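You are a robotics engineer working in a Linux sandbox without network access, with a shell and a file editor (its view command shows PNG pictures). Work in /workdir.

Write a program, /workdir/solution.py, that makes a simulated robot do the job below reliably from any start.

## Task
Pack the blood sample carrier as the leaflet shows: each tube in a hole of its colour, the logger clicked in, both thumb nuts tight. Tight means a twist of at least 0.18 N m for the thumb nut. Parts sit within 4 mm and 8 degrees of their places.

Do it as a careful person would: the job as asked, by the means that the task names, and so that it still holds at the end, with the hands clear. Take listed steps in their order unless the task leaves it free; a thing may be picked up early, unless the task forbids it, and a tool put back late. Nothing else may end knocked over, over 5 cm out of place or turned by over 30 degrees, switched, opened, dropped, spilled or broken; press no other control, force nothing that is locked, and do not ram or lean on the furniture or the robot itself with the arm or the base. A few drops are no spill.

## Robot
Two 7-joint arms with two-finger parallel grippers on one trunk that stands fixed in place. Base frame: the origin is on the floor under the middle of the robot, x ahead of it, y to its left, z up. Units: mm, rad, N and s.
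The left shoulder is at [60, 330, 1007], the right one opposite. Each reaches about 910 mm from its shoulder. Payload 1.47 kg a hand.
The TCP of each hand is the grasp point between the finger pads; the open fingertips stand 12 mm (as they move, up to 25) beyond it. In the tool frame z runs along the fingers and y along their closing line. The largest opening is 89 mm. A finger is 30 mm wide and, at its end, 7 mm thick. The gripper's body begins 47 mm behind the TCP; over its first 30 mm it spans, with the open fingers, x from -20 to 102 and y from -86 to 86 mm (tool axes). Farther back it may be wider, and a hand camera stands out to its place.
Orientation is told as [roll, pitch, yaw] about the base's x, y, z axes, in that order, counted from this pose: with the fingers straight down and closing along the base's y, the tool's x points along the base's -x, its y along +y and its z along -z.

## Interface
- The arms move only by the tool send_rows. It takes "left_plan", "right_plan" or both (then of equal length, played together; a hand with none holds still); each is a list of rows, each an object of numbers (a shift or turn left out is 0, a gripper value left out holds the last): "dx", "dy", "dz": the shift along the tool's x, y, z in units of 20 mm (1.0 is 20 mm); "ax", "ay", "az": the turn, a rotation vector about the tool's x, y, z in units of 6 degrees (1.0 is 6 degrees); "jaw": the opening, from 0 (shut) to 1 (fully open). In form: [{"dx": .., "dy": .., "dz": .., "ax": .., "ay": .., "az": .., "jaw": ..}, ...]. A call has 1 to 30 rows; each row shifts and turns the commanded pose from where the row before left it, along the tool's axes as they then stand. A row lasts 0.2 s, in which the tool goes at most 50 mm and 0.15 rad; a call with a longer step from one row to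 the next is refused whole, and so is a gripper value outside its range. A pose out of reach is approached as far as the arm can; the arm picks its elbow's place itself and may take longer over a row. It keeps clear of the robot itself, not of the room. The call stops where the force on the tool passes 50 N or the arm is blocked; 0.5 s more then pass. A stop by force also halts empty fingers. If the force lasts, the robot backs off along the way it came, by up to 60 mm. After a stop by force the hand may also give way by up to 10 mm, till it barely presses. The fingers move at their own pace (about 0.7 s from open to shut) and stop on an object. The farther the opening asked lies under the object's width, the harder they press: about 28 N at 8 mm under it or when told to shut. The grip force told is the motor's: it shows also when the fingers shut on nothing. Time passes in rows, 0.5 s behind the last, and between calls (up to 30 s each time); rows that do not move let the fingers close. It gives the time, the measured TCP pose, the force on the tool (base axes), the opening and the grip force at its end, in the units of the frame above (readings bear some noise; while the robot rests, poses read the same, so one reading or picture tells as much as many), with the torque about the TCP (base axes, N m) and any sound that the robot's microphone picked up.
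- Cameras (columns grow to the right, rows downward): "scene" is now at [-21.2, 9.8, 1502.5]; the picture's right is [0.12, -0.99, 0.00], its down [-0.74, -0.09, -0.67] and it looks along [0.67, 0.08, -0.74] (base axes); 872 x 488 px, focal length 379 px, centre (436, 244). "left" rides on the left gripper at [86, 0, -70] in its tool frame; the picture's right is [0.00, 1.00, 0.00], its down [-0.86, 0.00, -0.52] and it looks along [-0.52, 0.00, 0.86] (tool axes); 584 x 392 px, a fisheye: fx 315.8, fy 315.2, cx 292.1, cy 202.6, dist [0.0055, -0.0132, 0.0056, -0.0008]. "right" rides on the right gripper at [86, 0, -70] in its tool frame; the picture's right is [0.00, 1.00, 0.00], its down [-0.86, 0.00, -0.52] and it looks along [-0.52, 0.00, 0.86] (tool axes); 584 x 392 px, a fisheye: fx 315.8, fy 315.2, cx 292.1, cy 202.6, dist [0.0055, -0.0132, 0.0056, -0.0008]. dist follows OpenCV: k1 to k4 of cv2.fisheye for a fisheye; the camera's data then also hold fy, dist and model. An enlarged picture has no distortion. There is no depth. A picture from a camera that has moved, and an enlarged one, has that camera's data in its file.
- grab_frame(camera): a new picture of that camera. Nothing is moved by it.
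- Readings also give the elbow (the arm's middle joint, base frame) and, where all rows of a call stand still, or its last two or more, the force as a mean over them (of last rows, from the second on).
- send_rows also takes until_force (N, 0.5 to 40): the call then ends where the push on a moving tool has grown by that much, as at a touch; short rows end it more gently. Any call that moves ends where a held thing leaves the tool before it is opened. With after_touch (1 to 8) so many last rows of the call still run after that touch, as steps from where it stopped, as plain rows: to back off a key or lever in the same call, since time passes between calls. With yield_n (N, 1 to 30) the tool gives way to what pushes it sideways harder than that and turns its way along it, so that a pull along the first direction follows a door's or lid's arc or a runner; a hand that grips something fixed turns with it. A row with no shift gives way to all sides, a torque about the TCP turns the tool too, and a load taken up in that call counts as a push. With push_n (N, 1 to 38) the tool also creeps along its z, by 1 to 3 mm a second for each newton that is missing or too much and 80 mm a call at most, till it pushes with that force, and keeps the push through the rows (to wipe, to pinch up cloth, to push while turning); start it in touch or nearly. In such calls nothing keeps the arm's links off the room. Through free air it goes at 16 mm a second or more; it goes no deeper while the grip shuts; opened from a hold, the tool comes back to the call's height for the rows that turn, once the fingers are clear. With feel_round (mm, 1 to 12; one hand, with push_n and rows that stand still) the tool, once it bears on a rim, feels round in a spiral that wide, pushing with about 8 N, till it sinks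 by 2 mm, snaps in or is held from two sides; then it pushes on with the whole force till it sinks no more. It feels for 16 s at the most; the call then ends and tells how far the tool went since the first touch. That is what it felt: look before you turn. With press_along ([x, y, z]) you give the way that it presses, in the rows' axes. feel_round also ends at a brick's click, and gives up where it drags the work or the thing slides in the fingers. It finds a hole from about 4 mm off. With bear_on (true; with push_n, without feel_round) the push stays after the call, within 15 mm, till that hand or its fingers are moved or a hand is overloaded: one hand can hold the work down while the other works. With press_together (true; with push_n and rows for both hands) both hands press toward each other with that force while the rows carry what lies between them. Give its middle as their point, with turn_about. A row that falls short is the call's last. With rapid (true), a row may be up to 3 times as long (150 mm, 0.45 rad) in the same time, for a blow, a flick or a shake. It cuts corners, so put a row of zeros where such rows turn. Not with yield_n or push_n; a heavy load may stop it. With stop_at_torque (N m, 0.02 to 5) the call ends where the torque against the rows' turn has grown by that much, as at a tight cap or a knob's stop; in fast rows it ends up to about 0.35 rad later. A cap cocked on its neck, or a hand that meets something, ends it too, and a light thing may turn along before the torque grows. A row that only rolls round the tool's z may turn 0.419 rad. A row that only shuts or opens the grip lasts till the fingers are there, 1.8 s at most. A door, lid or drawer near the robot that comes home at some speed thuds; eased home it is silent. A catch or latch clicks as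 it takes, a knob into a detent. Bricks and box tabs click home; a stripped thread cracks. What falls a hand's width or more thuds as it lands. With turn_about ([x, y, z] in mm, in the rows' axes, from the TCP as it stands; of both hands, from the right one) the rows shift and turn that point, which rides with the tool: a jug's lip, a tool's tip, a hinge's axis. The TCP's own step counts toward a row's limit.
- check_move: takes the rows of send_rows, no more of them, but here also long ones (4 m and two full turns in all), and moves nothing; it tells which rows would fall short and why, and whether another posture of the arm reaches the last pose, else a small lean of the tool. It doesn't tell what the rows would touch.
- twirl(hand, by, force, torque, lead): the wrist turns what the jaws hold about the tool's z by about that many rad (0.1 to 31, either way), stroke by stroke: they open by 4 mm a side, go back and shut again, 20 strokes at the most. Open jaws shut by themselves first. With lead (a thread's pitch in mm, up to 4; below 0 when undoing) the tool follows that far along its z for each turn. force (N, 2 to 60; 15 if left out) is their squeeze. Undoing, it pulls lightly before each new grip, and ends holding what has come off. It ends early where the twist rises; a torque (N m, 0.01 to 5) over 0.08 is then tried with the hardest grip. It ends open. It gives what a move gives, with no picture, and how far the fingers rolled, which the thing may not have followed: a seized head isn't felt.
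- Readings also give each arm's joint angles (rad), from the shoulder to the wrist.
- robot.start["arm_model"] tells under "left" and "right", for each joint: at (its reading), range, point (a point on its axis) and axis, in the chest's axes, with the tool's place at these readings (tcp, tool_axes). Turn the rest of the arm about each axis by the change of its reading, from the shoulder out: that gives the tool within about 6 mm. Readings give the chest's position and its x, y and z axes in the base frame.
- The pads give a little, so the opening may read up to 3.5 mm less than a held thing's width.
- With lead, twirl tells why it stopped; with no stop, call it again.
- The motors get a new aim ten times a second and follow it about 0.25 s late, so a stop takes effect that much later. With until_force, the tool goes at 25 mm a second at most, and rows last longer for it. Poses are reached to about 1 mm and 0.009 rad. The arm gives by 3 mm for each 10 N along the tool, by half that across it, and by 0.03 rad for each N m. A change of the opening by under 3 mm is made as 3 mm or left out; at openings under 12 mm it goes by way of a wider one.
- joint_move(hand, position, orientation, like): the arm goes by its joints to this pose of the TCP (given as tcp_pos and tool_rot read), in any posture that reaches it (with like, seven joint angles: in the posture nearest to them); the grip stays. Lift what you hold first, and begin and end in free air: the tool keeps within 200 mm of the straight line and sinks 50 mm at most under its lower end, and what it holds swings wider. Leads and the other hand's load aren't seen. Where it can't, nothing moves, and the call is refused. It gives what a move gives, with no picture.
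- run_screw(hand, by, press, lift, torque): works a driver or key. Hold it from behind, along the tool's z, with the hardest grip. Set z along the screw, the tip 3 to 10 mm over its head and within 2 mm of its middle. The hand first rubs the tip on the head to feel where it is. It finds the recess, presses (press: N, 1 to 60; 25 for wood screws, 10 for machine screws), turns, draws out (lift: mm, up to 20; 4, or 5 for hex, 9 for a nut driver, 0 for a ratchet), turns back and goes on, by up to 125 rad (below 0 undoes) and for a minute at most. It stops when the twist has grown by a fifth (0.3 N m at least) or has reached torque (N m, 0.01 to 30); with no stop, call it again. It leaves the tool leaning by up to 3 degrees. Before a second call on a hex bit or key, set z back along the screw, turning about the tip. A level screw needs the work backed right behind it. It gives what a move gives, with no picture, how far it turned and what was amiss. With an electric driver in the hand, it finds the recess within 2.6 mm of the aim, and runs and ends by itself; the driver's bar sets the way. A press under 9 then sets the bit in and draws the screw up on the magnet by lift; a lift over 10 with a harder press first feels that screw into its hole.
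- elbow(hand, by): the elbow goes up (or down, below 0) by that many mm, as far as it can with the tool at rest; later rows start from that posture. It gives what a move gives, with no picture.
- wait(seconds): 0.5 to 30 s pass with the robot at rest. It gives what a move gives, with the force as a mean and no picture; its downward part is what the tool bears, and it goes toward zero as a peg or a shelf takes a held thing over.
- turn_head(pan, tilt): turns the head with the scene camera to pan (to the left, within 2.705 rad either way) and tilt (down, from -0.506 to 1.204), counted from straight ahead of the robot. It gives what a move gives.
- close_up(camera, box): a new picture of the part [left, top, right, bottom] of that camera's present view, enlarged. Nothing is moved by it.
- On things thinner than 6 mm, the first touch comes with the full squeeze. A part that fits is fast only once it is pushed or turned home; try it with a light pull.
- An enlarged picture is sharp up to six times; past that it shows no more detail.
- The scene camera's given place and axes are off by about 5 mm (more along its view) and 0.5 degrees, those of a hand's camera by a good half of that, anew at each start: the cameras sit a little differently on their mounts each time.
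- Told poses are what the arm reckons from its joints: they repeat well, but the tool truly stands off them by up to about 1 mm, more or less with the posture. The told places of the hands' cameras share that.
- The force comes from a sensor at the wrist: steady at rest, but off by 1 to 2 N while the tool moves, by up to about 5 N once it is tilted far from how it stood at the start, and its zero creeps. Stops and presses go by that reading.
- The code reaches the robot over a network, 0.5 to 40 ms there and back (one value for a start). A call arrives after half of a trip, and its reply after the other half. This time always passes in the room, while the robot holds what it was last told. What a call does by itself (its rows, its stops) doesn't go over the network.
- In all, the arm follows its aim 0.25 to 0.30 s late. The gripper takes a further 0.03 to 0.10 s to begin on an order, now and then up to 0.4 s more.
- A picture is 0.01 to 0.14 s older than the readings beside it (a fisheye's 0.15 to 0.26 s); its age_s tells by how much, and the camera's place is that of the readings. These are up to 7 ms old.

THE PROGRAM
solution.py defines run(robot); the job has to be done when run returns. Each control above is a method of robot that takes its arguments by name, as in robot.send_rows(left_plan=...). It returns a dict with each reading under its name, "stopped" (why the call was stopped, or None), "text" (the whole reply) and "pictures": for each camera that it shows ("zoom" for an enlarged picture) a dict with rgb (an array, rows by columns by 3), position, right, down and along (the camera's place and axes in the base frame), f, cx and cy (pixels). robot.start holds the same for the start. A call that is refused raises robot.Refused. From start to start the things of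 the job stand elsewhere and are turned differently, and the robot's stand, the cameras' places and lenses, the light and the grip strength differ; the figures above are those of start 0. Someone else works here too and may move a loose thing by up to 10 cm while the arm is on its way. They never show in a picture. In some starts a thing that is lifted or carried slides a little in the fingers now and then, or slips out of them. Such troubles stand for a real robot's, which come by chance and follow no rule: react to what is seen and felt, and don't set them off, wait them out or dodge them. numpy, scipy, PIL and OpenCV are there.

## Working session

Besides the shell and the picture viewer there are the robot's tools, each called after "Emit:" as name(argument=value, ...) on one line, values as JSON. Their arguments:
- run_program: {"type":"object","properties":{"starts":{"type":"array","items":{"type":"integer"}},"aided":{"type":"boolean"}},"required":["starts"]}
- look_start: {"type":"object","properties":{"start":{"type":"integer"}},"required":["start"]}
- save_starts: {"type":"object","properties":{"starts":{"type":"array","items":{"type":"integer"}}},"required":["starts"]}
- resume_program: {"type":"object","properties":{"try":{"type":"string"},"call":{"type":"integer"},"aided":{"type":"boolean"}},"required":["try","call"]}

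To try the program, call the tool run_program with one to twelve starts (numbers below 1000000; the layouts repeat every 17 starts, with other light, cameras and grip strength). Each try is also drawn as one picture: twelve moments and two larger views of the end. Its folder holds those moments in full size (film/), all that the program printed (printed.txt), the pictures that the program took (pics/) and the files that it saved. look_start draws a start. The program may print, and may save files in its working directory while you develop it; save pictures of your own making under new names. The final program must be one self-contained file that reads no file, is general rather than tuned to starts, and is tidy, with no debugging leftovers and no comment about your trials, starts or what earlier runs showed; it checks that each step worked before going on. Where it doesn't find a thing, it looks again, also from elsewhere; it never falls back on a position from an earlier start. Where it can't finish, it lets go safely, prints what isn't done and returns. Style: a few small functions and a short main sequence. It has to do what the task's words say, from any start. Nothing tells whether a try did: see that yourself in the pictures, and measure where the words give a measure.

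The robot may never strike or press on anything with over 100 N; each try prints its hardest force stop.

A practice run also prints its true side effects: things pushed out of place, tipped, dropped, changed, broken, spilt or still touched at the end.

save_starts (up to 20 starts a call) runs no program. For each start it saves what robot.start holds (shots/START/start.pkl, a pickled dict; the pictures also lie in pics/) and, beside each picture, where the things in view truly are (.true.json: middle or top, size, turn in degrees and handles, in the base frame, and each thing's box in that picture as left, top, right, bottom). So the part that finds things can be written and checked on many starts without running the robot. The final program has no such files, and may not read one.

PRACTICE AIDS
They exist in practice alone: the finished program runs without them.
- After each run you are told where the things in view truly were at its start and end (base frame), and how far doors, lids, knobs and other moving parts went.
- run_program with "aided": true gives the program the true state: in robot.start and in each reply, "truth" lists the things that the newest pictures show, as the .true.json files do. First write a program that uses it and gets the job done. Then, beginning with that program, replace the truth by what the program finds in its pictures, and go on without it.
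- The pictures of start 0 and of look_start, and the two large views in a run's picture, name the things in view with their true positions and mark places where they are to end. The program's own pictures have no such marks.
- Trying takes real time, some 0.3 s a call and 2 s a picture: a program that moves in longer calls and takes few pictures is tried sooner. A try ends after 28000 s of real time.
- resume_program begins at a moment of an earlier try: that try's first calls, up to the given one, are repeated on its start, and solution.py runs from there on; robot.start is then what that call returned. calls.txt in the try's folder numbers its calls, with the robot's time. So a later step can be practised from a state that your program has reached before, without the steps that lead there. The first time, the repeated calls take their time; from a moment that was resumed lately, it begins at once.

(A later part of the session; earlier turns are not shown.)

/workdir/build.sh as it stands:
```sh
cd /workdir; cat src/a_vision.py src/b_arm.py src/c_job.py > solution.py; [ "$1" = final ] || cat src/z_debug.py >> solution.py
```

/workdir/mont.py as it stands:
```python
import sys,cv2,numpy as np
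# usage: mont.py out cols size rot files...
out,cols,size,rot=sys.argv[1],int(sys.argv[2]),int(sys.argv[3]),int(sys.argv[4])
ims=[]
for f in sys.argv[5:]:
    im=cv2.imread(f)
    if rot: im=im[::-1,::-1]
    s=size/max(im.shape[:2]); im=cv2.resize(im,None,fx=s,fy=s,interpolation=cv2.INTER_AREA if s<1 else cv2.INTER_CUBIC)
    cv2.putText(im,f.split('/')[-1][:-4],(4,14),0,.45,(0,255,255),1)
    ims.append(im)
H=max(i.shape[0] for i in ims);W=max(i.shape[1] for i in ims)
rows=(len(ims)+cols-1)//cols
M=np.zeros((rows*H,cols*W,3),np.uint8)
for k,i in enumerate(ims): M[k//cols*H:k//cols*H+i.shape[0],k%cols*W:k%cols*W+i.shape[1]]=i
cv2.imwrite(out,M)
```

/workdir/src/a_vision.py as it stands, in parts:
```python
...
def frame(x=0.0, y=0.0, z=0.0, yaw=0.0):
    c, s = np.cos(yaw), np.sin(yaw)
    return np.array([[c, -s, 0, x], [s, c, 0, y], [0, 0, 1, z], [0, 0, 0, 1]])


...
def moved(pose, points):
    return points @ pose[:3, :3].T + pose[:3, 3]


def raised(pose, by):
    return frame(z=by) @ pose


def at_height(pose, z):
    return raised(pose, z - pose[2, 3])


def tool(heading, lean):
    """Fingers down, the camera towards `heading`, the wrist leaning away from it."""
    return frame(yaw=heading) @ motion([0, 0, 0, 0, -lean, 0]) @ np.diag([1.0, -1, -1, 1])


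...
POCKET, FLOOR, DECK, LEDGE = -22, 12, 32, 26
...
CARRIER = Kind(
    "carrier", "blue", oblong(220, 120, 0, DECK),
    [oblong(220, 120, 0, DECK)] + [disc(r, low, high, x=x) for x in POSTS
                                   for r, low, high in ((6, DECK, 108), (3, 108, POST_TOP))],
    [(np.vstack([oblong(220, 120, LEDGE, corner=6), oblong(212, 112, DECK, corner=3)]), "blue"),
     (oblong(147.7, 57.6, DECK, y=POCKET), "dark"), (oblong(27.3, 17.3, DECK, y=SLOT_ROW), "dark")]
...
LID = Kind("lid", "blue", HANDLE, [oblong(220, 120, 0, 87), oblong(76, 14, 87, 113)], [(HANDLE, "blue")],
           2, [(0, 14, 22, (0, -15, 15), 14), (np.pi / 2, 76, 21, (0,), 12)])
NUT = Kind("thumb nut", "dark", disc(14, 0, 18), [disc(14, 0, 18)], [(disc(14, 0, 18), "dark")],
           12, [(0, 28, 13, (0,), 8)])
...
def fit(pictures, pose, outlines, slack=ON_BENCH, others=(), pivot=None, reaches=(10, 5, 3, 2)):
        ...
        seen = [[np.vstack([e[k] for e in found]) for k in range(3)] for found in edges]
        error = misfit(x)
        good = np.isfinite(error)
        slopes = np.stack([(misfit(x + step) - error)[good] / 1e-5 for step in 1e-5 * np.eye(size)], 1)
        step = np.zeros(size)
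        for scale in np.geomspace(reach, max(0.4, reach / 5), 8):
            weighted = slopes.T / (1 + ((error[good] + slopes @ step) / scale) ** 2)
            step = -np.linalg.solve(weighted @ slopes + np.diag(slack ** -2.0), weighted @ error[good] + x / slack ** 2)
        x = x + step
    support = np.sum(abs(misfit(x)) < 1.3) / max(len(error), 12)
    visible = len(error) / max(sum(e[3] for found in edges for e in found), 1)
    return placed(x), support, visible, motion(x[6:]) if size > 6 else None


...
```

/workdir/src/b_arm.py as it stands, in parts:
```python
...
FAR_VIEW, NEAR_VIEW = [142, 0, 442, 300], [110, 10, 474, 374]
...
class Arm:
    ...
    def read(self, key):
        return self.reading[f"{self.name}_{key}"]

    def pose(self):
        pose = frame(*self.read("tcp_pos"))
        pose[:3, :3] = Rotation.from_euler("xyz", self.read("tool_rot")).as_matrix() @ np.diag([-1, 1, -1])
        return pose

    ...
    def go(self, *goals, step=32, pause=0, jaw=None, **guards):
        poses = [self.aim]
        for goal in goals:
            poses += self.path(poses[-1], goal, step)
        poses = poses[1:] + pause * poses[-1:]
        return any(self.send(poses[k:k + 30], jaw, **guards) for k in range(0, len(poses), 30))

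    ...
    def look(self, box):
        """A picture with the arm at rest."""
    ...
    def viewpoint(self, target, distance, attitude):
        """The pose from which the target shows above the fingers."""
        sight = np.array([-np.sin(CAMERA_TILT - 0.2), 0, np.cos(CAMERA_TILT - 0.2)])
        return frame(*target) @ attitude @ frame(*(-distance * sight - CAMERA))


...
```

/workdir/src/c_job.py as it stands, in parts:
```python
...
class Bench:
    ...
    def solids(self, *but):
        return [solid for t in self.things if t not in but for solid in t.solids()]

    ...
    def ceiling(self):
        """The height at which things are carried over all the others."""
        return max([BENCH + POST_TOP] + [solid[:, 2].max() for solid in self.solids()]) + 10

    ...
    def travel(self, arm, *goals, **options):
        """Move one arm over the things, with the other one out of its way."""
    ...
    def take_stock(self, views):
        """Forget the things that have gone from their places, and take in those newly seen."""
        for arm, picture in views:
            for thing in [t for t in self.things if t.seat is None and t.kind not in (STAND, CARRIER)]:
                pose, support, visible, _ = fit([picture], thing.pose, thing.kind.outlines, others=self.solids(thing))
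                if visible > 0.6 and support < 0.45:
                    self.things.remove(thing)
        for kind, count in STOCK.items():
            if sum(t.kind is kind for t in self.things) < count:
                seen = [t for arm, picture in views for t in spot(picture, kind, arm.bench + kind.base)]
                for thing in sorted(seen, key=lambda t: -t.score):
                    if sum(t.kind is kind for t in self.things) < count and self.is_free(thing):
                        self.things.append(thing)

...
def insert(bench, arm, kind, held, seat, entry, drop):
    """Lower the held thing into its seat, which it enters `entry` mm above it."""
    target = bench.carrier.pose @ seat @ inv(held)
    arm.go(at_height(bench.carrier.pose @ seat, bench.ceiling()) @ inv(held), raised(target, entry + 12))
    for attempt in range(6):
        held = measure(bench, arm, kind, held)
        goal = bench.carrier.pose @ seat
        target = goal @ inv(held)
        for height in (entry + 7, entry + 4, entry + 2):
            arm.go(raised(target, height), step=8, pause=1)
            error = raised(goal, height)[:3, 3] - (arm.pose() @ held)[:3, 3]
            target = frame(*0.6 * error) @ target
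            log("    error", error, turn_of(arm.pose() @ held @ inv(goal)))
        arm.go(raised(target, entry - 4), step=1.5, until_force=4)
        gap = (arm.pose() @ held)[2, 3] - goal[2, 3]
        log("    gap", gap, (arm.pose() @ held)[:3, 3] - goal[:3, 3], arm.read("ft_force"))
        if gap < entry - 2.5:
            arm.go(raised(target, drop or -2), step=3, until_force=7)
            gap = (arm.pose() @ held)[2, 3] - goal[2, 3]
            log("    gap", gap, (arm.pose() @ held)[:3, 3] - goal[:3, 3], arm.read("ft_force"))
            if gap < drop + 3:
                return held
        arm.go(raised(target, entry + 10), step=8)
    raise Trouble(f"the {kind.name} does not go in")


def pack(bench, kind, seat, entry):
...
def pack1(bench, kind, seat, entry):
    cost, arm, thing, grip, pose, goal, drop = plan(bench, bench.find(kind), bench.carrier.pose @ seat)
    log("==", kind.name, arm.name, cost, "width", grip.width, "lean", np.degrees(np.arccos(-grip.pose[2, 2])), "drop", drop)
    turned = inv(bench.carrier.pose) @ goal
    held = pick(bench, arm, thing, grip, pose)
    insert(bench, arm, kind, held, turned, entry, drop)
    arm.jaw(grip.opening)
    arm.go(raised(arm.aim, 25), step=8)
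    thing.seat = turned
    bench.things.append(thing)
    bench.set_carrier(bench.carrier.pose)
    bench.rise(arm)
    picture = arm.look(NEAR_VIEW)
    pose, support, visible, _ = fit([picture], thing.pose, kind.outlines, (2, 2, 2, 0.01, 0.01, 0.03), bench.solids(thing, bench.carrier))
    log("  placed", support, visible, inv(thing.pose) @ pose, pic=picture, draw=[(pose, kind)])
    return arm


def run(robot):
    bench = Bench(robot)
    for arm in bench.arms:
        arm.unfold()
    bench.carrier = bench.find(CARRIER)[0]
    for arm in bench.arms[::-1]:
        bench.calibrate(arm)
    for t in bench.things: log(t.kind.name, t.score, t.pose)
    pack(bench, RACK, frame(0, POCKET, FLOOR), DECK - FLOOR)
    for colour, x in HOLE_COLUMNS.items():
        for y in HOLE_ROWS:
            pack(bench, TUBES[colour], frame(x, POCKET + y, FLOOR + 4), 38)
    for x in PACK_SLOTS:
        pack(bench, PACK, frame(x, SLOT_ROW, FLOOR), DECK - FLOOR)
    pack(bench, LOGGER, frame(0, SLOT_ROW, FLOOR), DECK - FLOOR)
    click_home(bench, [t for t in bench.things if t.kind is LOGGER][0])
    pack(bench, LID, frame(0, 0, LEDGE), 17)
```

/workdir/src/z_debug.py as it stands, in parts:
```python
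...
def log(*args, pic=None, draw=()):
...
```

```bash
cd /workdir && d=runs/014_start12; sed -n '20,68p' $d/log.txt | cut -c1-170; python3 mont.py m.png 4 440 0 $d/o00[3-9].jpg $d/o010.jpg
```

```text
== rack left 2.79 width 56 lean 10.00 drop 0 
  at rack 1.00 1.00 <548.8 296.5 739.1|-0.0 -0.0 -91.2> #1
  at rack 1.00 1.00 <548.8 296.7 739.1|0.0 0.0 -91.2> #2
  gripped 55.90 24.30 <-0.1 0.7 0.0|0.2 -0.0 0.2> 
  held 1.00 0.95 <0.4 0.1 -0.8|0.0 0.1 -0.1> carrier 0.95 0.39 <659.4 28.1 739.1|-0.0 -0.0 -90.4> #3
    error [-1.0 0.2 -1.0] [0.000 0.003 0.002] 
    error [-0.2 -0.1 -0.2] [0.000 0.003 0.002] 
    error [-0.2 0.2 0.2] [0.000 0.003 0.002] 
    gap 16.19 [0.1 0.4 16.2] [0.2, -0.5, -0.8] 
    gap 0.70 [0.6 -0.3 0.7] [-0.9, 0.3, 3.2] 
  placed 1.00 1.00 <-0.2 1.0 -0.4|-0.1 0.2 -0.0> #4
== purple tube left 1.61 width 16 lean 0.00 drop 0 
  at purple tube 1.00 1.00 <660.7 255.5 745.1|-0.0 -0.0 -27.6> #5
  gripped 16.10 23.40 <-0.4 0.4 0.0|0.1 -0.1 0.2> 
  held 1.00 0.46 <0.6 -0.3 -0.0|0.0 0.4 0.0> carrier 0.99 0.42 <659.5 28.2 739.2|-0.0 -0.0 -90.6> #6
    error [-1.4 0.1 -0.7] [-0.006 -0.004 0.004] 
    error [-0.4 -0.1 0.3] [-0.004 -0.003 0.004] 
    error [0.1 -0.0 0.1] [-0.005 -0.001 0.004] 
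    gap 33.83 [0.5 -0.3 33.8] [0.3, -0.2, -0.1] 
    gap 4.83 [0.6 -1.1 4.8] [0.1, -0.5, 0.8] 
  held 0.96 0.48 <-0.0 -0.1 0.0|0.0 -0.1 0.0> carrier 0.98 0.41 <659.5 28.4 739.2|-0.0 -0.0 -90.6> #7
    error [-0.3 -0.4 0.3] [0.004 0.004 0.004] 
    error [-0.4 -0.4 -0.4] [0.004 0.004 0.004] 
    error [-0.4 0.5 -0.3] [0.004 0.004 0.004] 
    gap 34.04 [-0.3 0.3 34.0] [0.2, -0.3, -0.3] 
    gap 4.74 [0.1 -0.2 4.7] [0.1, -0.3, 0.8] 
  held 1.00 0.46 <0.1 0.1 -0.1|-0.0 0.1 0.0> carrier 0.98 0.41 <659.5 28.4 739.2|-0.0 -0.0 -90.6> #8
    error [-0.6 -0.3 -0.6] [0.003 0.003 0.004] 
    error [-0.0 -0.3 0.5] [0.003 0.003 0.004] 
    error [-0.4 -0.4 -0.4] [0.003 0.003 0.004] 
    gap 34.65 [-0.4 0.2 34.7] [0.2, -0.3, -0.2] 
    gap 5.05 [-0.1 0.1 5.1] [0.0, -0.6, 0.6] 
  held 0.96 0.48 <-0.0 -0.1 0.0|0.0 -0.1 -0.0> carrier 0.98 0.41 <659.5 28.3 739.2|-0.0 -0.0 -90.6> #9
    error [-0.3 -0.4 0.9] [0.004 0.004 0.004] 
    error [-0.3 -0.5 0.1] [0.004 0.004 0.004] 
    error [0.6 -0.4 -0.3] [0.004 0.004 0.004] 
    gap 34.10 [0.0 -1.0 34.1] [0.0, -0.3, -0.3] 
    gap 4.80 [0.7 -0.6 4.8] [0.0, -0.4, 0.3] 
  held 1.00 0.46 <0.3 -0.1 0.0|0.0 0.1 -0.0> carrier 0.97 0.42 <659.7 28.0 739.2|-0.0 -0.0 -90.5> #10
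    error [0.1 -0.3 -0.1] [0.002 0.002 0.004] 
    error [0.0 -0.2 -0.3] [0.002 0.002 0.004] 
    error [0.0 -0.4 -0.1] [0.002 0.002 0.004] 
    gap 34.26 [0.3 0.1 34.3] [0.3, -0.5, -0.3] 
    gap 4.76 [0.7 -0.7 4.8] [0.1, -0.5, 0.4] 
  held 0.96 0.48 <-0.0 0.0 -0.1|-0.0 -0.0 -0.0> carrier 0.99 0.41 <659.6 28.2 739.2|-0.0 -0.0 -90.5> #11
    error [-0.1 -0.4 -0.2] [0.003 0.003 0.004] 
    error [0.0 -0.5 0.1] [0.003 0.003 0.004] 
    error [-0.3 0.8 0.0] [0.003 0.003 0.004] 
    gap 34.18 [0.3 0.2 34.2] [0.2, -0.3, -0.2] 
```

View /workdir/m.png

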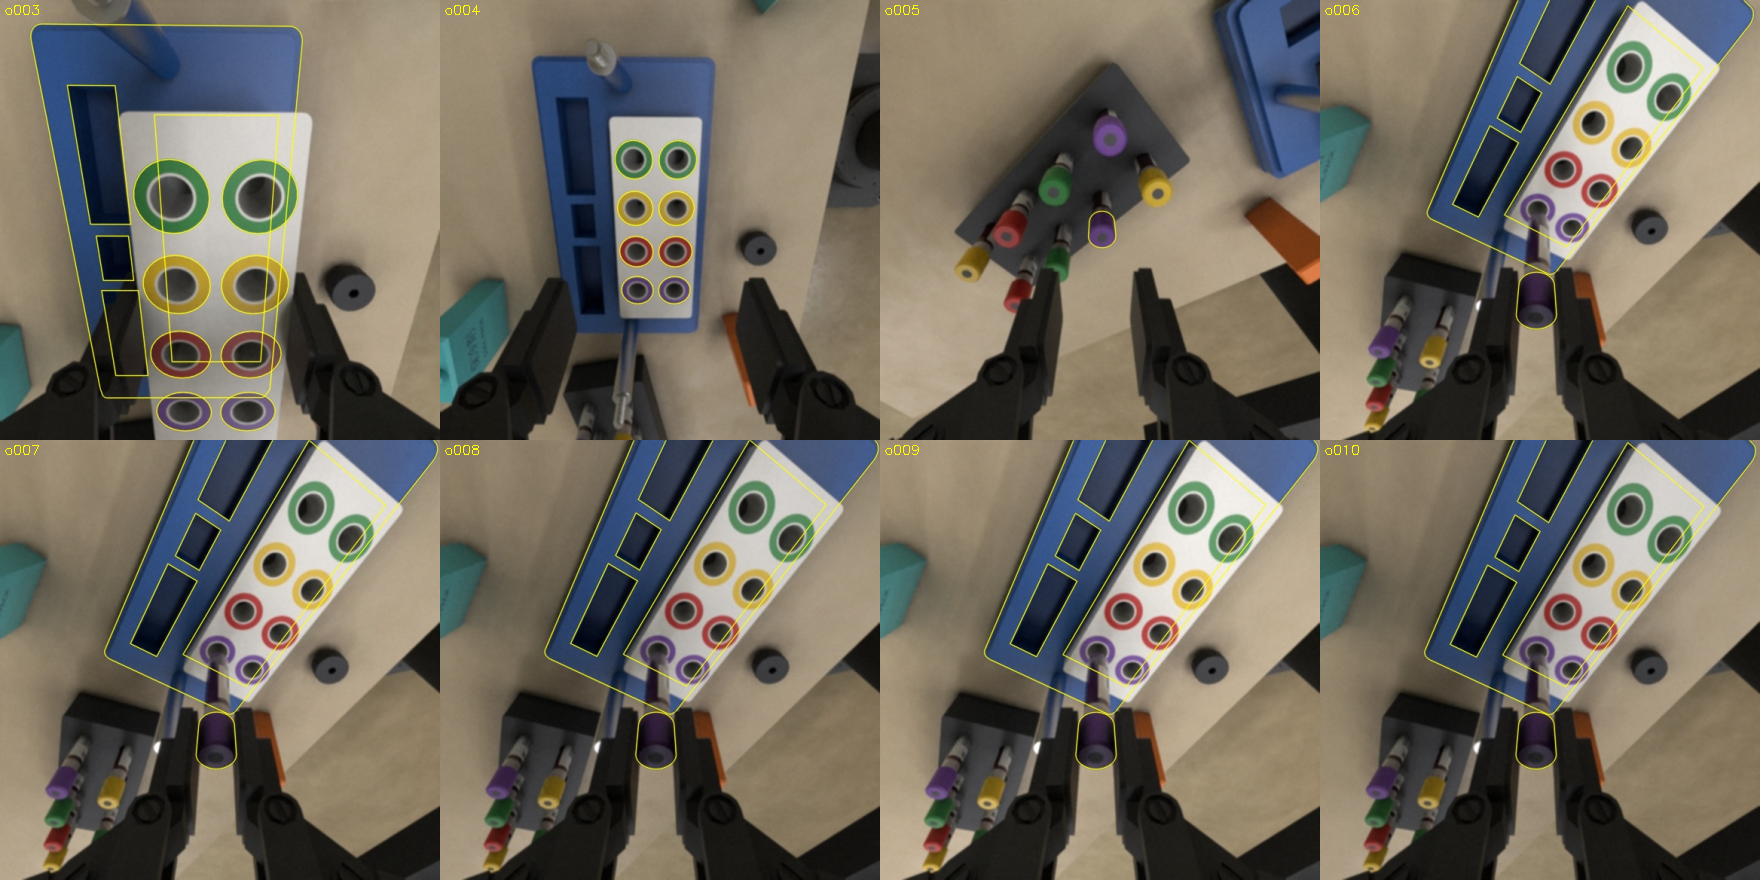

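```bash
cd /workdir && sed -i 's/FLOOR + 4), 38)/FLOOR + 8), 34)/' src/c_job.py && sh build.sh
```

```text
(no output)
```

Emit:
run_program(starts=[12], aided=true)

```text
start 12: the program crashed; ended at 358 s after 280 calls; force stops 0; side effects: none; picture: runs/015_start12/film.png
truly, at the start (base frame, mm): sample carrier middle [660.0, 27.0, 803.0], turned -91.0 degrees; white tube rack middle [549.0, 295.0, 761.0], turned -91.0 degrees; carrier lid middle [753.0, -288.0, 796.0], turned 148.0 degrees; purple sample tube middle [661.0, 255.0, 788.0], turned -79.0 degrees; purple sample tube middle [706.0, 222.0, 788.0], turned -79.0 degrees; red sample tube middle [646.0, 333.0, 788.0], turned -29.0 degrees; red sample tube middle [691.0, 301.0, 788.0], turned -29.0 degrees; yellow sample tube middle [669.0, 215.0, 788.0], turned -104.0 degrees; yellow sample tube middle [684.0, 340.0, 788.0], turned -104.0 degrees; green sample tube middle [654.0, 294.0, 788.0], turned -54.0 degrees; green sample tube middle [699.0, 262.0, 788.0], turned -54.0 degrees; cool pack middle [797.0, 126.0, 784.0], turned -96.0 degrees; cool pack middle [546.0, -140.0, 784.0], turned -140.0 degrees; temperature logger middle [563.0, 147.0, 782.0], turned -75.0 degrees; thumb nut middle [522.0, -245.0, 749.0], turned -57.0 degrees; thumb nut middle [550.0, 59.0, 749.0], turned -142.0 degrees
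truly, at the end (base frame, mm): sample carrier middle [660.0, 27.0, 803.0], turned -91.0 degrees; white tube rack middle [543.0, 295.0, 768.0], turned -110.0 degrees; carrier lid middle [753.0, -288.0, 796.0], turned 148.0 degrees; purple sample tube middle [661.0, 255.0, 788.0], turned -79.0 degrees; purple sample tube middle [706.0, 222.0, 788.0], turned -79.0 degrees; red sample tube middle [646.0, 333.0, 788.0], turned -29.0 degrees; red sample tube middle [691.0, 301.0, 788.0], turned -29.0 degrees; yellow sample tube middle [669.0, 215.0, 788.0], turned -104.0 degrees; yellow sample tube middle [684.0, 340.0, 788.0], turned -104.0 degrees; green sample tube middle [654.0, 294.0, 788.0], turned -54.0 degrees; green sample tube middle [699.0, 262.0, 788.0], turned -54.0 degrees; cool pack middle [797.0, 126.0, 784.0], turned -96.0 degrees; cool pack middle [546.0, -140.0, 784.0], turned -140.0 degrees; temperature logger middle [563.0, 147.0, 782.0], turned -75.0 degrees; thumb nut middle [522.0, -245.0, 749.0], turned -57.0 degrees; thumb nut middle [550.0, 59.0, 749.0], turned -142.0 degrees
TROUBLE rack stopped in row 3 (left hand): the held thing left the tool; the commanded pose is now the measured one
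TROUBLE rack no rack found
TROUBLE rack no rack found
TROUBLE rack no rack found
Traceback (most recent call last):
  File "solution.py", line 768, in run
    pack(bench, RACK, frame(0, POCKET, FLOOR), DECK - FLOOR)
    ~~~~^^^^^^^^^^^^^^^^^^^^^^^^^^^^^^^^^^^^^^^^^^^^^^^^^^^^
  File "solution.py", line 723, in pack
    raise Trouble("gave up")
<run_path>.Trouble: gave up
```

```bash
cd /workdir && d=runs/015_start12; sed -n '20,30p' $d/log.txt | cut -c1-170; sed -n '60,72p' $d/calls.txt; f=($(ls $d/pics/*zoom.png)); python3 mont.py m.png 2 584 0 ${f[14]} ${f[15]}
```

```text
== rack left 2.80 width 56 lean 10.00 drop 0 
  at rack 1.00 1.00 <548.3 296.9 739.5|-0.0 -0.0 -91.2> #1
  at rack 1.00 1.00 <548.5 297.1 739.5|-0.0 -0.0 -91.2> #2
  gripped 55.90 24.10 <0.5 0.8 -0.3|0.3 -0.0 -0.2> 
   >> 106.10 ['stopped in row 3 (left hand): the held thing left the tool; the commanded pose is now the measured one'] 
TROUBLE stopped in row 3 (left hand): the held thing left the tool; the commanded pose is now the measured one 
TROUBLE no rack found 
TROUBLE no rack found 
TROUBLE no rack found 
60 93.7 s send_rows
61 94.7 s send_rows
62 94.7 s close_up
63 97.9 s send_rows
64 98.9 s send_rows
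65 98.9 s close_up
66 99.9 s send_rows
67 101.9 s send_rows
68 103.1 s send_rows
69 104.7 s send_rows
70 106.1 s send_rows
71 106.9 s send_rows
72 107.6 s send_rows
```

View /workdir/m.png

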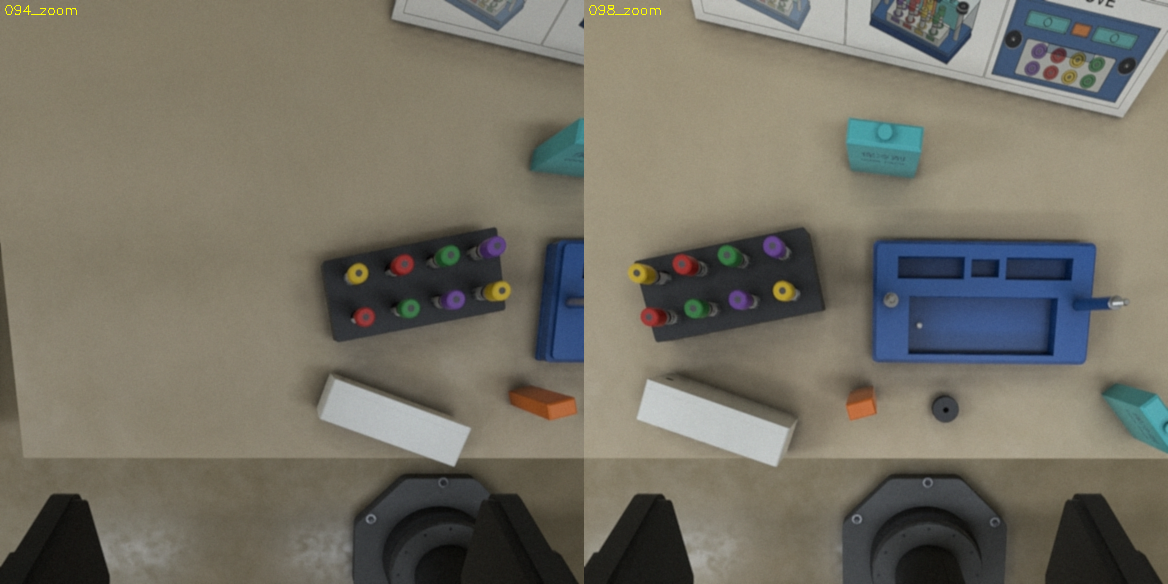

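Emit:
run_program(starts=[4,14], aided=true)

```text
start 4: the program crashed; ended at 768 s after 609 calls; force stops 0; side effects: none; picture: runs/016_start4/film.png
truly, at the start (base frame, mm): sample carrier middle [665.0, -26.0, 803.0], turned -84.0 degrees; white tube rack middle [551.0, 216.0, 761.0], turned 82.0 degrees; carrier lid middle [676.0, -331.0, 796.0], turned 95.0 degrees; purple sample tube middle [718.0, 261.0, 788.0], turned -115.0 degrees; purple sample tube middle [735.0, 208.0, 788.0], turned -115.0 degrees; red sample tube middle [752.0, 333.0, 788.0], turned -65.0 degrees; red sample tube middle [769.0, 281.0, 788.0], turned -65.0 degrees; yellow sample tube middle [701.0, 225.0, 788.0], turned -140.0 degrees; yellow sample tube middle [786.0, 317.0, 788.0], turned -140.0 degrees; green sample tube middle [735.0, 297.0, 788.0], turned -90.0 degrees; green sample tube middle [752.0, 245.0, 788.0], turned -90.0 degrees; cool pack middle [543.0, -398.0, 784.0], turned 125.0 degrees; cool pack middle [537.0, -251.0, 784.0], turned -178.0 degrees; temperature logger middle [527.0, 38.0, 782.0], turned -93.0 degrees; thumb nut middle [561.0, -185.0, 749.0], turned -64.0 degrees; thumb nut middle [787.0, 84.0, 749.0], turned -7.0 degrees
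truly, at the end (base frame, mm): sample carrier middle [665.0, -26.0, 803.0], turned -84.0 degrees; white tube rack middle [643.0, -28.0, 773.0], turned -83.0 degrees; carrier lid middle [676.0, -331.0, 796.0], turned 95.0 degrees; purple sample tube middle [652.0, 22.0, 802.0], turned -143.0 degrees; purple sample tube middle [624.0, 18.0, 802.0], turned -74.0 degrees; red sample tube middle [627.0, -13.0, 802.0], turned -107.0 degrees; red sample tube middle [655.0, -10.0, 802.0], turned -109.0 degrees; yellow sample tube middle [658.0, -42.0, 802.0], turned 143.0 degrees; yellow sample tube middle [630.0, -46.0, 802.0], turned -131.0 degrees; green sample tube middle [663.0, -75.0, 802.0], turned -174.0 degrees; green sample tube middle [635.0, -77.0, 802.0], turned -81.0 degrees; cool pack middle [693.0, 31.0, 796.0], turned 96.0 degrees; cool pack middle [704.0, -75.0, 796.0], turned 96.0 degrees; temperature logger middle [699.0, -25.0, 811.0], turned 95.0 degrees; thumb nut middle [561.0, -185.0, 749.0], turned -64.0 degrees; thumb nut middle [787.0, 84.0, 749.0], turned -7.0 degrees
TROUBLE purple tube the purple tube is not where it was
TROUBLE red tube the red tube is not where it was
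TROUBLE logger the logger does not go in
TROUBLE logger no logger found
TROUBLE logger no logger found
TROUBLE logger the right arm cannot reach there
Traceback (most recent call last):
  File "solution.py", line 774, in run
    pack(bench, LOGGER, frame(0, SLOT_ROW, FLOOR), DECK - FLOOR)
    ~~~~^^^^^^^^^^^^^^^^^^^^^^^^^^^^^^^^^^^^^^^^^^^^^^^^^^^^^^^^
  File "solution.py", line 723, in pack
    raise Trouble("gave up")
<run_path>.Trouble: gave up

start 14: the program crashed; ended at 713 s after 581 calls; force stops 0; side effects: none; picture: runs/016_start14/film.png
truly, at the start (base frame, mm): sample carrier middle [675.0, 87.0, 803.0], turned -92.0 degrees; white tube rack middle [640.0, 327.0, 761.0], turned 63.0 degrees; carrier lid middle [663.0, -157.0, 796.0], turned -88.0 degrees; purple sample tube middle [741.0, 307.0, 788.0], turned -92.0 degrees; purple sample tube middle [777.0, 265.0, 788.0], turned -92.0 degrees; red sample tube middle [744.0, 387.0, 788.0], turned -42.0 degrees; red sample tube middle [780.0, 345.0, 788.0], turned -42.0 degrees; yellow sample tube middle [739.0, 267.0, 788.0], turned -117.0 degrees; yellow sample tube middle [782.0, 385.0, 788.0], turned -117.0 degrees; green sample tube middle [742.0, 347.0, 788.0], turned -67.0 degrees; green sample tube middle [779.0, 305.0, 788.0], turned -67.0 degrees; cool pack middle [549.0, -16.0, 784.0], turned -153.0 degrees; cool pack middle [547.0, -123.0, 784.0], turned 106.0 degrees; temperature logger middle [525.0, 61.0, 782.0], turned -111.0 degrees; thumb nut middle [781.0, 113.0, 749.0], turned -143.0 degrees; thumb nut middle [607.0, -311.0, 749.0], turned 23.0 degrees
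truly, at the end (base frame, mm): sample carrier middle [675.0, 87.0, 803.0], turned -92.0 degrees; white tube rack middle [653.0, 88.0, 773.0], turned -92.0 degrees; carrier lid middle [663.0, -157.0, 796.0], turned -88.0 degrees; purple sample tube middle [640.0, 137.0, 802.0], turned -97.0 degrees; purple sample tube middle [668.0, 136.0, 802.0], turned -69.0 degrees; red sample tube middle [667.0, 104.0, 802.0], turned -130.0 degrees; red sample tube middle [639.0, 105.0, 802.0], turned -47.0 degrees; yellow sample tube middle [667.0, 72.0, 802.0], turned 156.0 degrees; yellow sample tube middle [638.0, 72.0, 802.0], turned -114.0 degrees; green sample tube middle [665.0, 40.0, 802.0], turned -161.0 degrees; green sample tube middle [637.0, 41.0, 802.0], turned -78.0 degrees; cool pack middle [711.0, 140.0, 796.0], turned -91.0 degrees; cool pack middle [708.0, 33.0, 796.0], turned 88.0 degrees; temperature logger middle [709.0, 90.0, 811.0], turned 88.0 degrees; thumb nut middle [781.0, 113.0, 749.0], turned -143.0 degrees; thumb nut middle [607.0, -311.0, 749.0], turned 23.0 degrees
TROUBLE logger the logger does not go in
TROUBLE logger no logger found
TROUBLE logger no logger found
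TROUBLE logger no logger found
Traceback (most recent call last):
  File "solution.py", line 774, in run
    pack(bench, LOGGER, frame(0, SLOT_ROW, FLOOR), DECK - FLOOR)
    ~~~~^^^^^^^^^^^^^^^^^^^^^^^^^^^^^^^^^^^^^^^^^^^^^^^^^^^^^^^^
  File "solution.py", line 723, in pack
    raise Trouble("gave up")
<run_path>.Trouble: gave up
```

```bash
cd /workdir && for d in runs/016_start4 runs/016_start14; do echo $d; grep -A22 "== logger" $d/log.txt | cut -c1-150 | grep -v "error"; grep -B3 "not where" $d/log.txt | cut -c1-150;  grep -c "gap" $d/log.txt; grep placed $d/log.txt | cut -c1-80; grep ">>" $d/log.txt | cut -c1-250; done
```

```text
runs/016_start4
== logger left 5.28 width 16 lean 30.00 drop 7 
  at logger 1.00 1.00 <527.8 38.9 738.9|0.0 0.0 87.2> #39
  at logger 1.00 1.00 <528.0 38.8 738.9|-0.0 0.0 87.4> #40
  gripped 16.00 25.90 <0.7 0.2 -0.5|-0.1 0.0 0.0> 
  held 0.78 0.44 <0.0 -0.2 -0.3|0.0 2.7 0.0> carrier 0.95 0.14 <665.0 -25.4 738.9|-0.0 -0.0 -84.0> #41
    gap 20.05 [-0.1 -0.6 20.1] [0.2, -0.1, 0.1] 
  held 0.61 0.46 <-0.3 0.2 -1.1|-0.0 3.0 -0.0> carrier 0.93 0.15 <665.1 -25.2 738.9|-0.0 -0.0 -84.1> #42
    gap 21.11 [-0.2 -0.6 21.1] [0.1, -0.2, -0.1] 
  held 0.64 0.46 <0.1 0.2 -0.1|-0.1 1.4 -0.1> carrier 0.94 0.18 <665.3 -25.3 738.9|0.0 -0.0 -84.1> #43
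    gap 21.70 [0.0 -2.1 21.7] [-0.4, -2.4, -0.7] 
  held 0.62 0.46 <-0.0 -0.1 -0.1|0.0 0.0 0.1> carrier 0.95 0.18 <665.3 -25.4 738.9|0.0 0.0 -84.1> #44
  placed 0.62 1.00 <-1.0 0.9 -0.0|-0.2 -0.1 -0.1> #7
== purple tube left 2.14 width 16 lean 10.00 drop 0 
  at purple tube 0.89 1.00 <735.8 208.5 744.9|-0.0 -0.0 -20.4> #8
TROUBLE the purple tube is not where it was 
--
  placed 0.92 1.00 <-0.2 0.2 0.4|0.0 -0.1 0.0> #11
== red tube left 2.47 width 16 lean 15.00 drop 0 
  at red tube 1.00 1.00 <752.4 333.3 744.9|-0.0 -0.0 -33.2> #12
TROUBLE the red tube is not where it was 
28
  placed 1.00 1.00 <0.3 -0.3 -0.3|0.0 0.3 -0.0> #4
  placed 0.62 1.00 <-1.0 0.9 -0.0|-0.2 -0.1 -0.1> #7
  placed 0.92 1.00 <-0.2 0.2 0.4|0.0 -0.1 0.0> #11
  placed 0.95 1.00 <-1.3 -0.4 0.7|-0.0 -0.2 0.0> #15
  placed 0.86 1.00 <-0.5 1.1 -0.7|-0.2 -0.0 0.0> #18
  placed 0.89 1.00 <-1.2 -0.8 0.5|0.1 -0.2 -0.0> #21
  placed 0.89 1.00 <-1.0 0.2 0.2|-0.0 -0.1 -0.0> #24
  placed 0.70 1.00 <-0.1 0.3 -0.4|0.0 -0.0 0.1> #27
  placed 0.81 1.00 <0.6 0.3 -0.9|-0.0 0.1 0.0> #30
  placed 0.76 1.00 <-0.4 -4.3 0.1|-3.2 -0.0 -0.2> #34
  placed 0.60 1.00 <0.1 -2.1 -0.0|-1.7 0.1 -0.3> #38
   >> 766.50 ['right hand out of reach, approached as far as the arm can: row 9 (row 9: joint 1 at its end (1 is at the shoulder); short by 9.0 mm and 0.0 rad)'] 
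runs/016_start14
== logger left 4.52 width 16 lean 10.00 drop 0 
  at logger 1.00 1.00 <525.2 61.8 739.2|-0.0 0.0 69.1> #37
  at logger 0.93 1.00 <525.4 62.2 739.2|-0.0 0.0 69.1> #38
  gripped 16.00 22.90 <-0.1 -0.2 -0.1|-0.1 -0.0 -0.1> 
  held 0.60 0.53 <-0.3 0.4 2.0|-0.1 -5.9 0.1> carrier 0.92 0.21 <674.2 87.9 739.1|0.0 0.0 -91.9> #39
    gap 16.40 [0.1 0.2 16.4] [-0.5, 3.5, 1.9] 
    gap 16.41 [0.3 -0.1 16.4] [0.1, 1.8, 0.1] 
  held 0.70 0.51 <-0.0 -0.1 0.8|0.1 -2.5 0.2> carrier 0.92 0.19 <674.7 88.2 739.1|0.0 0.0 -91.8> #40
    gap 15.78 [0.2 1.0 15.8] [0.2, 6.7, 1.0] 
    gap 15.59 [0.5 -0.3 15.6] [0.4, 0.8, -0.1] 
  held 0.71 0.51 <0.0 -0.0 1.1|0.0 -3.0 0.2> carrier 0.91 0.19 <674.5 87.8 739.1|0.0 0.0 -91.8> #41
    gap 14.88 [-0.2 -0.1 14.9] [0.4, 6.4, 0.6] 
    gap 14.00 [0.2 -1.3 14.0] [0.1, 0.6, -0.6] 
  held 0.78 0.48 <-0.4 0.0 -0.4|0.0 -0.4 0.1> carrier 0.93 0.18 <674.5 88.3 739.1|0.0 0.0 -91.8> #42
34
  placed 1.00 1.00 <-0.8 0.6 -0.1|0.0 0.2 0.1> #4
  placed 0.88 1.00 <-0.6 -0.7 0.6|-0.0 -0.1 -0.0> #7
  placed 0.94 1.00 <-0.5 0.0 0.5|0.1 -0.1 0.0> #10
  placed 0.97 1.00 <-0.2 0.7 0.7|-0.0 -0.1 0.0> #13
  placed 0.82 1.00 <-0.7 0.6 0.4|-0.1 -0.1 0.0> #16
  placed 0.97 1.00 <-0.2 0.0 0.9|0.0 -0.1 -0.0> #19
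  placed 0.73 1.00 <-0.8 -0.8 -0.0|0.1 -0.1 0.0> #22
  placed 1.00 1.00 <-0.3 0.4 0.5|0.0 -0.1 0.0> #25
  placed 0.73 1.00 <-0.7 0.5 -0.4|-0.0 -0.0 0.0> #28
  placed 0.60 1.00 <0.1 0.2 0.7|0.2 0.1 -0.3> #32
  placed 0.59 1.00 <0.7 -3.4 0.1|-2.8 0.1 -0.1> #36
```

```bash
cd /workdir && a=runs/016_start4; b=runs/016_start14; python3 mont.py m.png 3 584 0 $a/o041.jpg $b/o039.jpg $a/o034.jpg $a/o033.jpg $b/o035.jpg $a/o007.jpg
```

```text
(no output)
```

View /workdir/m.png

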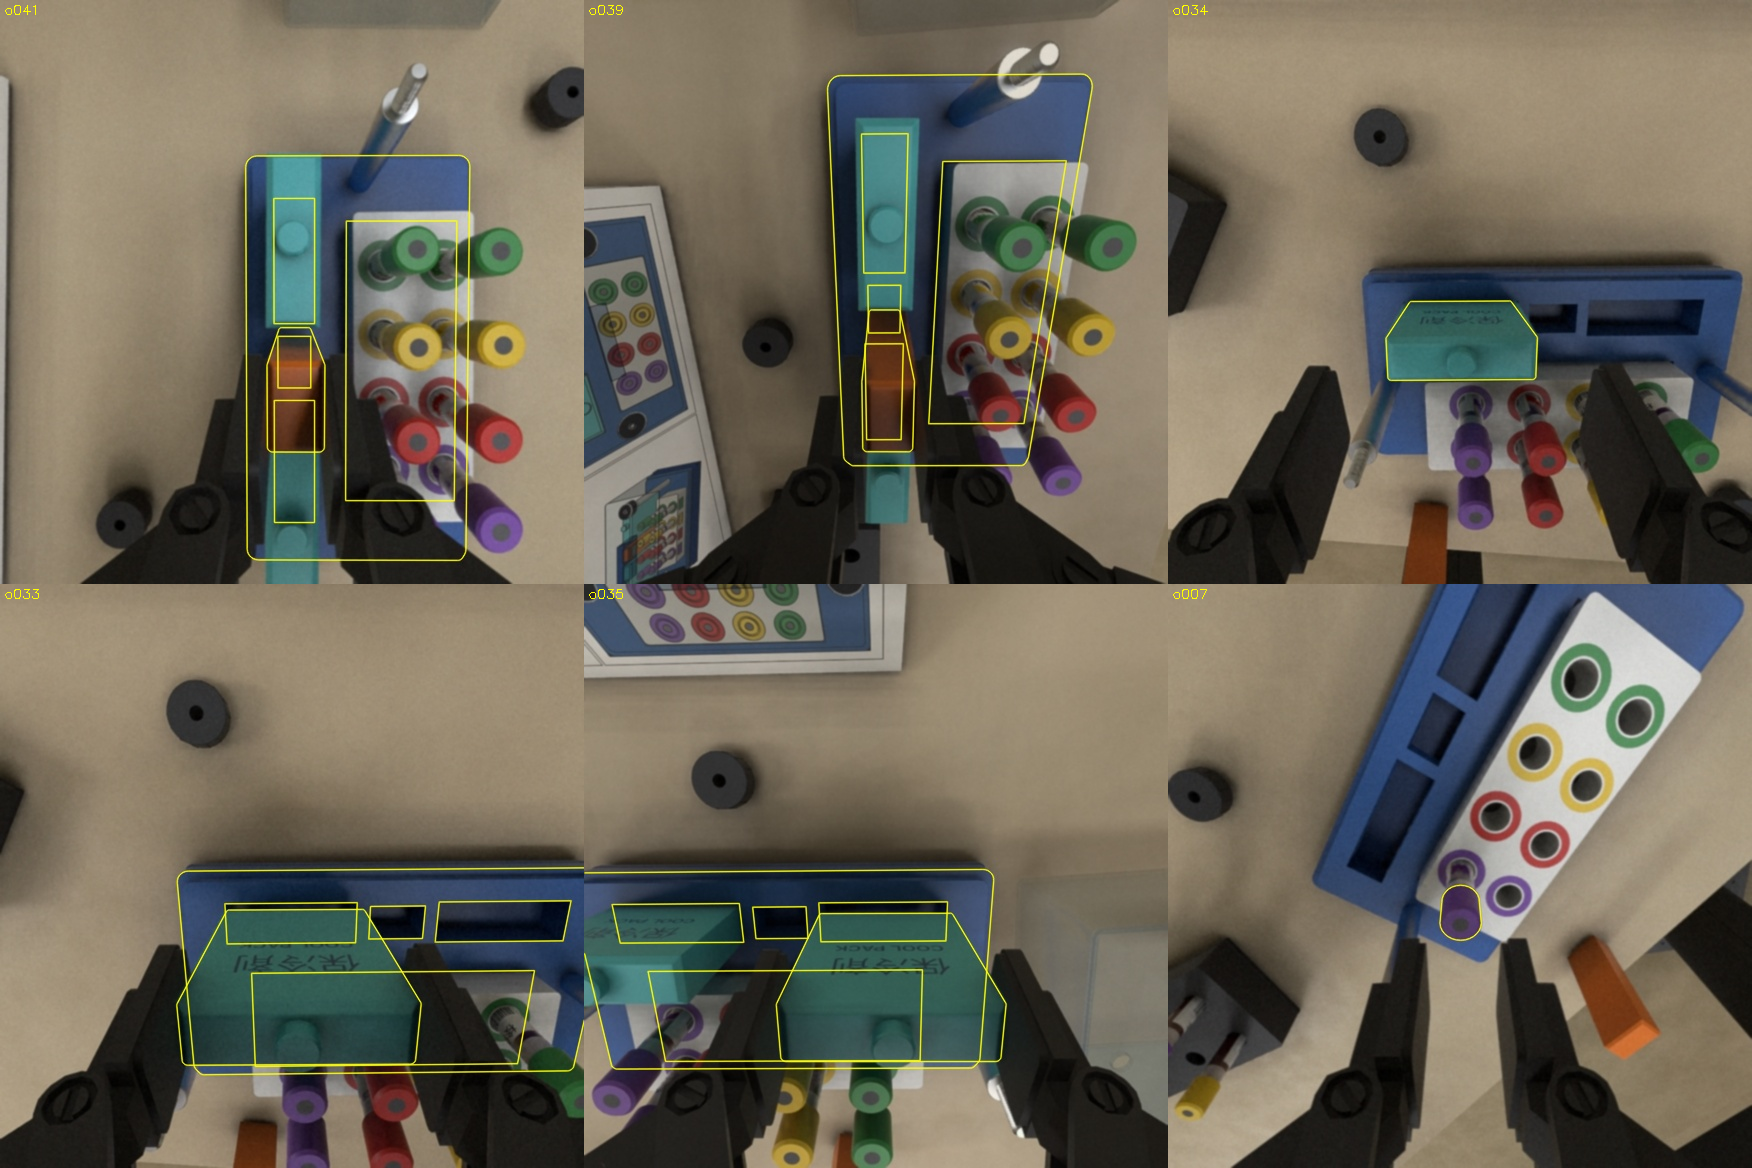

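```bash
cd /workdir && python3 - <<'E'
s=open('src/c_job.py').read()
s=s.replace("""    target = bench.carrier.pose @ seat @ inv(held)
    arm.go(at_height(bench.carrier.pose @ seat, bench.ceiling()) @ inv(held), raised(target, entry + 12))
""","""    goal = bench.carrier.pose @ seat
    clear = max([goal[2, 3] + entry] + [t.pose[2, 3] + t.kind.height for t in bench.things if t.seat is not None]) + 12
    if kind is LID: clear = bench.ceiling()
    if kind is NUT: clear = goal[2, 3] + entry + 12
    arm.go(at_height(goal, bench.ceiling()) @ inv(held), at_height(goal, clear) @ inv(held))
""")
s=s.replace("""        target = goal @ inv(held)
        for height in (entry + 7, entry + 4, entry + 2):
""","""        target = goal @ inv(held)
        arm.go(at_height(goal, clear) @ inv(held))
        if arm.go(raised(target, entry + 10), step=5, until_force=5):
            arm.go(at_height(goal, clear) @ inv(held), step=10); log("    early touch"); continue
        for height in (entry + 7, entry + 4, entry + 2):
""")
s=s.replace("        arm.go(raised(target, entry + 10), step=8)\n","        arm.go(at_height(goal, clear) @ inv(held), step=10)\n")
s=s.replace("bench.solids(thing, bench.carrier))","bench.solids(thing))")
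s=s.replace("""    pack(bench, LID, frame(0, 0, LEDGE), 17)
""","""    pack(bench, LID, frame(0, 0, LEDGE), 17)
    for arm in bench.arms:
        bench.travel(arm, arm.viewpoint(moved(bench.carrier.pose, np.array([-94 * arm.side, 0, 120.])), 170, tool(0, 0.5)), jaw=60)
        log("post", pic=arm.look(FAR_VIEW), draw=[(bench.carrier.pose, CARRIER)])
""")
open('src/c_job.py','w').write(s)
s=open('src/a_vision.py').read()
s=s.replace("""        x = x + step
""","""        x = x + step
""")
open('src/a_vision.py','w').write(s)
s=open('src/c_job.py').read()
s=s.replace("""kind.outlines,
                                        others=bench.solids(thing), reaches=(20, 10, 5, 3, 2))""","""kind.outlines,
                                        (30, 30, 0.01, 1e-4, 1e-4, 0.3 if kind.turns <= 2 else 1e-5),
                                        others=bench.solids(thing), reaches=(20, 10, 5, 3, 2))""")
open('src/c_job.py','w').write(s)
E
sh build.sh
```

```text
(no output)
```

Emit:
run_program(starts=[14], aided=true)

```text
start 14: the program crashed; ended at 595 s after 459 calls; force stops 0; side effects: none; picture: runs/017_start14/film.png
truly, at the start (base frame, mm): sample carrier middle [675.0, 87.0, 803.0], turned -92.0 degrees; white tube rack middle [640.0, 327.0, 761.0], turned 63.0 degrees; carrier lid middle [663.0, -157.0, 796.0], turned -88.0 degrees; purple sample tube middle [741.0, 307.0, 788.0], turned -92.0 degrees; purple sample tube middle [777.0, 265.0, 788.0], turned -92.0 degrees; red sample tube middle [744.0, 387.0, 788.0], turned -42.0 degrees; red sample tube middle [780.0, 345.0, 788.0], turned -42.0 degrees; yellow sample tube middle [739.0, 267.0, 788.0], turned -117.0 degrees; yellow sample tube middle [782.0, 385.0, 788.0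], turned -117.0 degrees; green sample tube middle [742.0, 347.0, 788.0], turned -67.0 degrees; green sample tube middle [779.0, 305.0, 788.0], turned -67.0 degrees; cool pack middle [549.0, -16.0, 784.0], turned -153.0 degrees; cool pack middle [547.0, -123.0, 784.0], turned 106.0 degrees; temperature logger middle [525.0, 61.0, 782.0], turned -111.0 degrees; thumb nut middle [781.0, 113.0, 749.0], turned -143.0 degrees; thumb nut middle [607.0, -311.0, 749.0], turned 23.0 degrees
truly, at the end (base frame, mm): sample carrier middle [675.0, 87.0, 803.0], turned -92.0 degrees; white tube rack middle [653.0, 89.0, 773.0], turned -92.0 degrees; carrier lid middle [663.0, -157.0, 796.0], turned -88.0 degrees; purple sample tube middle [640.0, 138.0, 802.0], turned -94.0 degrees; purple sample tube middle [668.0, 137.0, 802.0], turned -67.0 degrees; red sample tube middle [667.0, 105.0, 802.0], turned -133.0 degrees; red sample tube middle [639.0, 105.0, 802.0], turned -49.0 degrees; yellow sample tube middle [666.0, 72.0, 802.0], turned 153.0 degrees; yellow sample tube middle [639.0, 73.0, 802.0], turned -112.0 degrees; green sample tube middle [666.0, 40.0, 802.0], turned -155.0 degrees; green sample tube middle [637.0, 41.0, 802.0], turned -67.0 degrees; cool pack middle [711.0, 139.0, 796.0], turned -92.0 degrees; cool pack middle [708.0, 33.0, 796.0], turned 88.0 degrees; temperature logger middle [709.0, 86.0, 794.0], turned 88.0 degrees; thumb nut middle [781.0, 113.0, 749.0], turned -143.0 degrees; thumb nut middle [607.0, -311.0, 749.0], turned 23.0 degrees
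TROUBLE lid the lid is not where it was
TROUBLE lid the lid is not where it was
TROUBLE lid the lid is not where it was
TROUBLE lid the lid is not where it was
Traceback (most recent call last):
  File "solution.py", line 783, in run
    pack(bench, LID, frame(0, 0, LEDGE), 17)
    ~~~~^^^^^^^^^^^^^^^^^^^^^^^^^^^^^^^^^^^^
  File "solution.py", line 730, in pack
    raise Trouble("gave up")
<run_path>.Trouble: gave up
```

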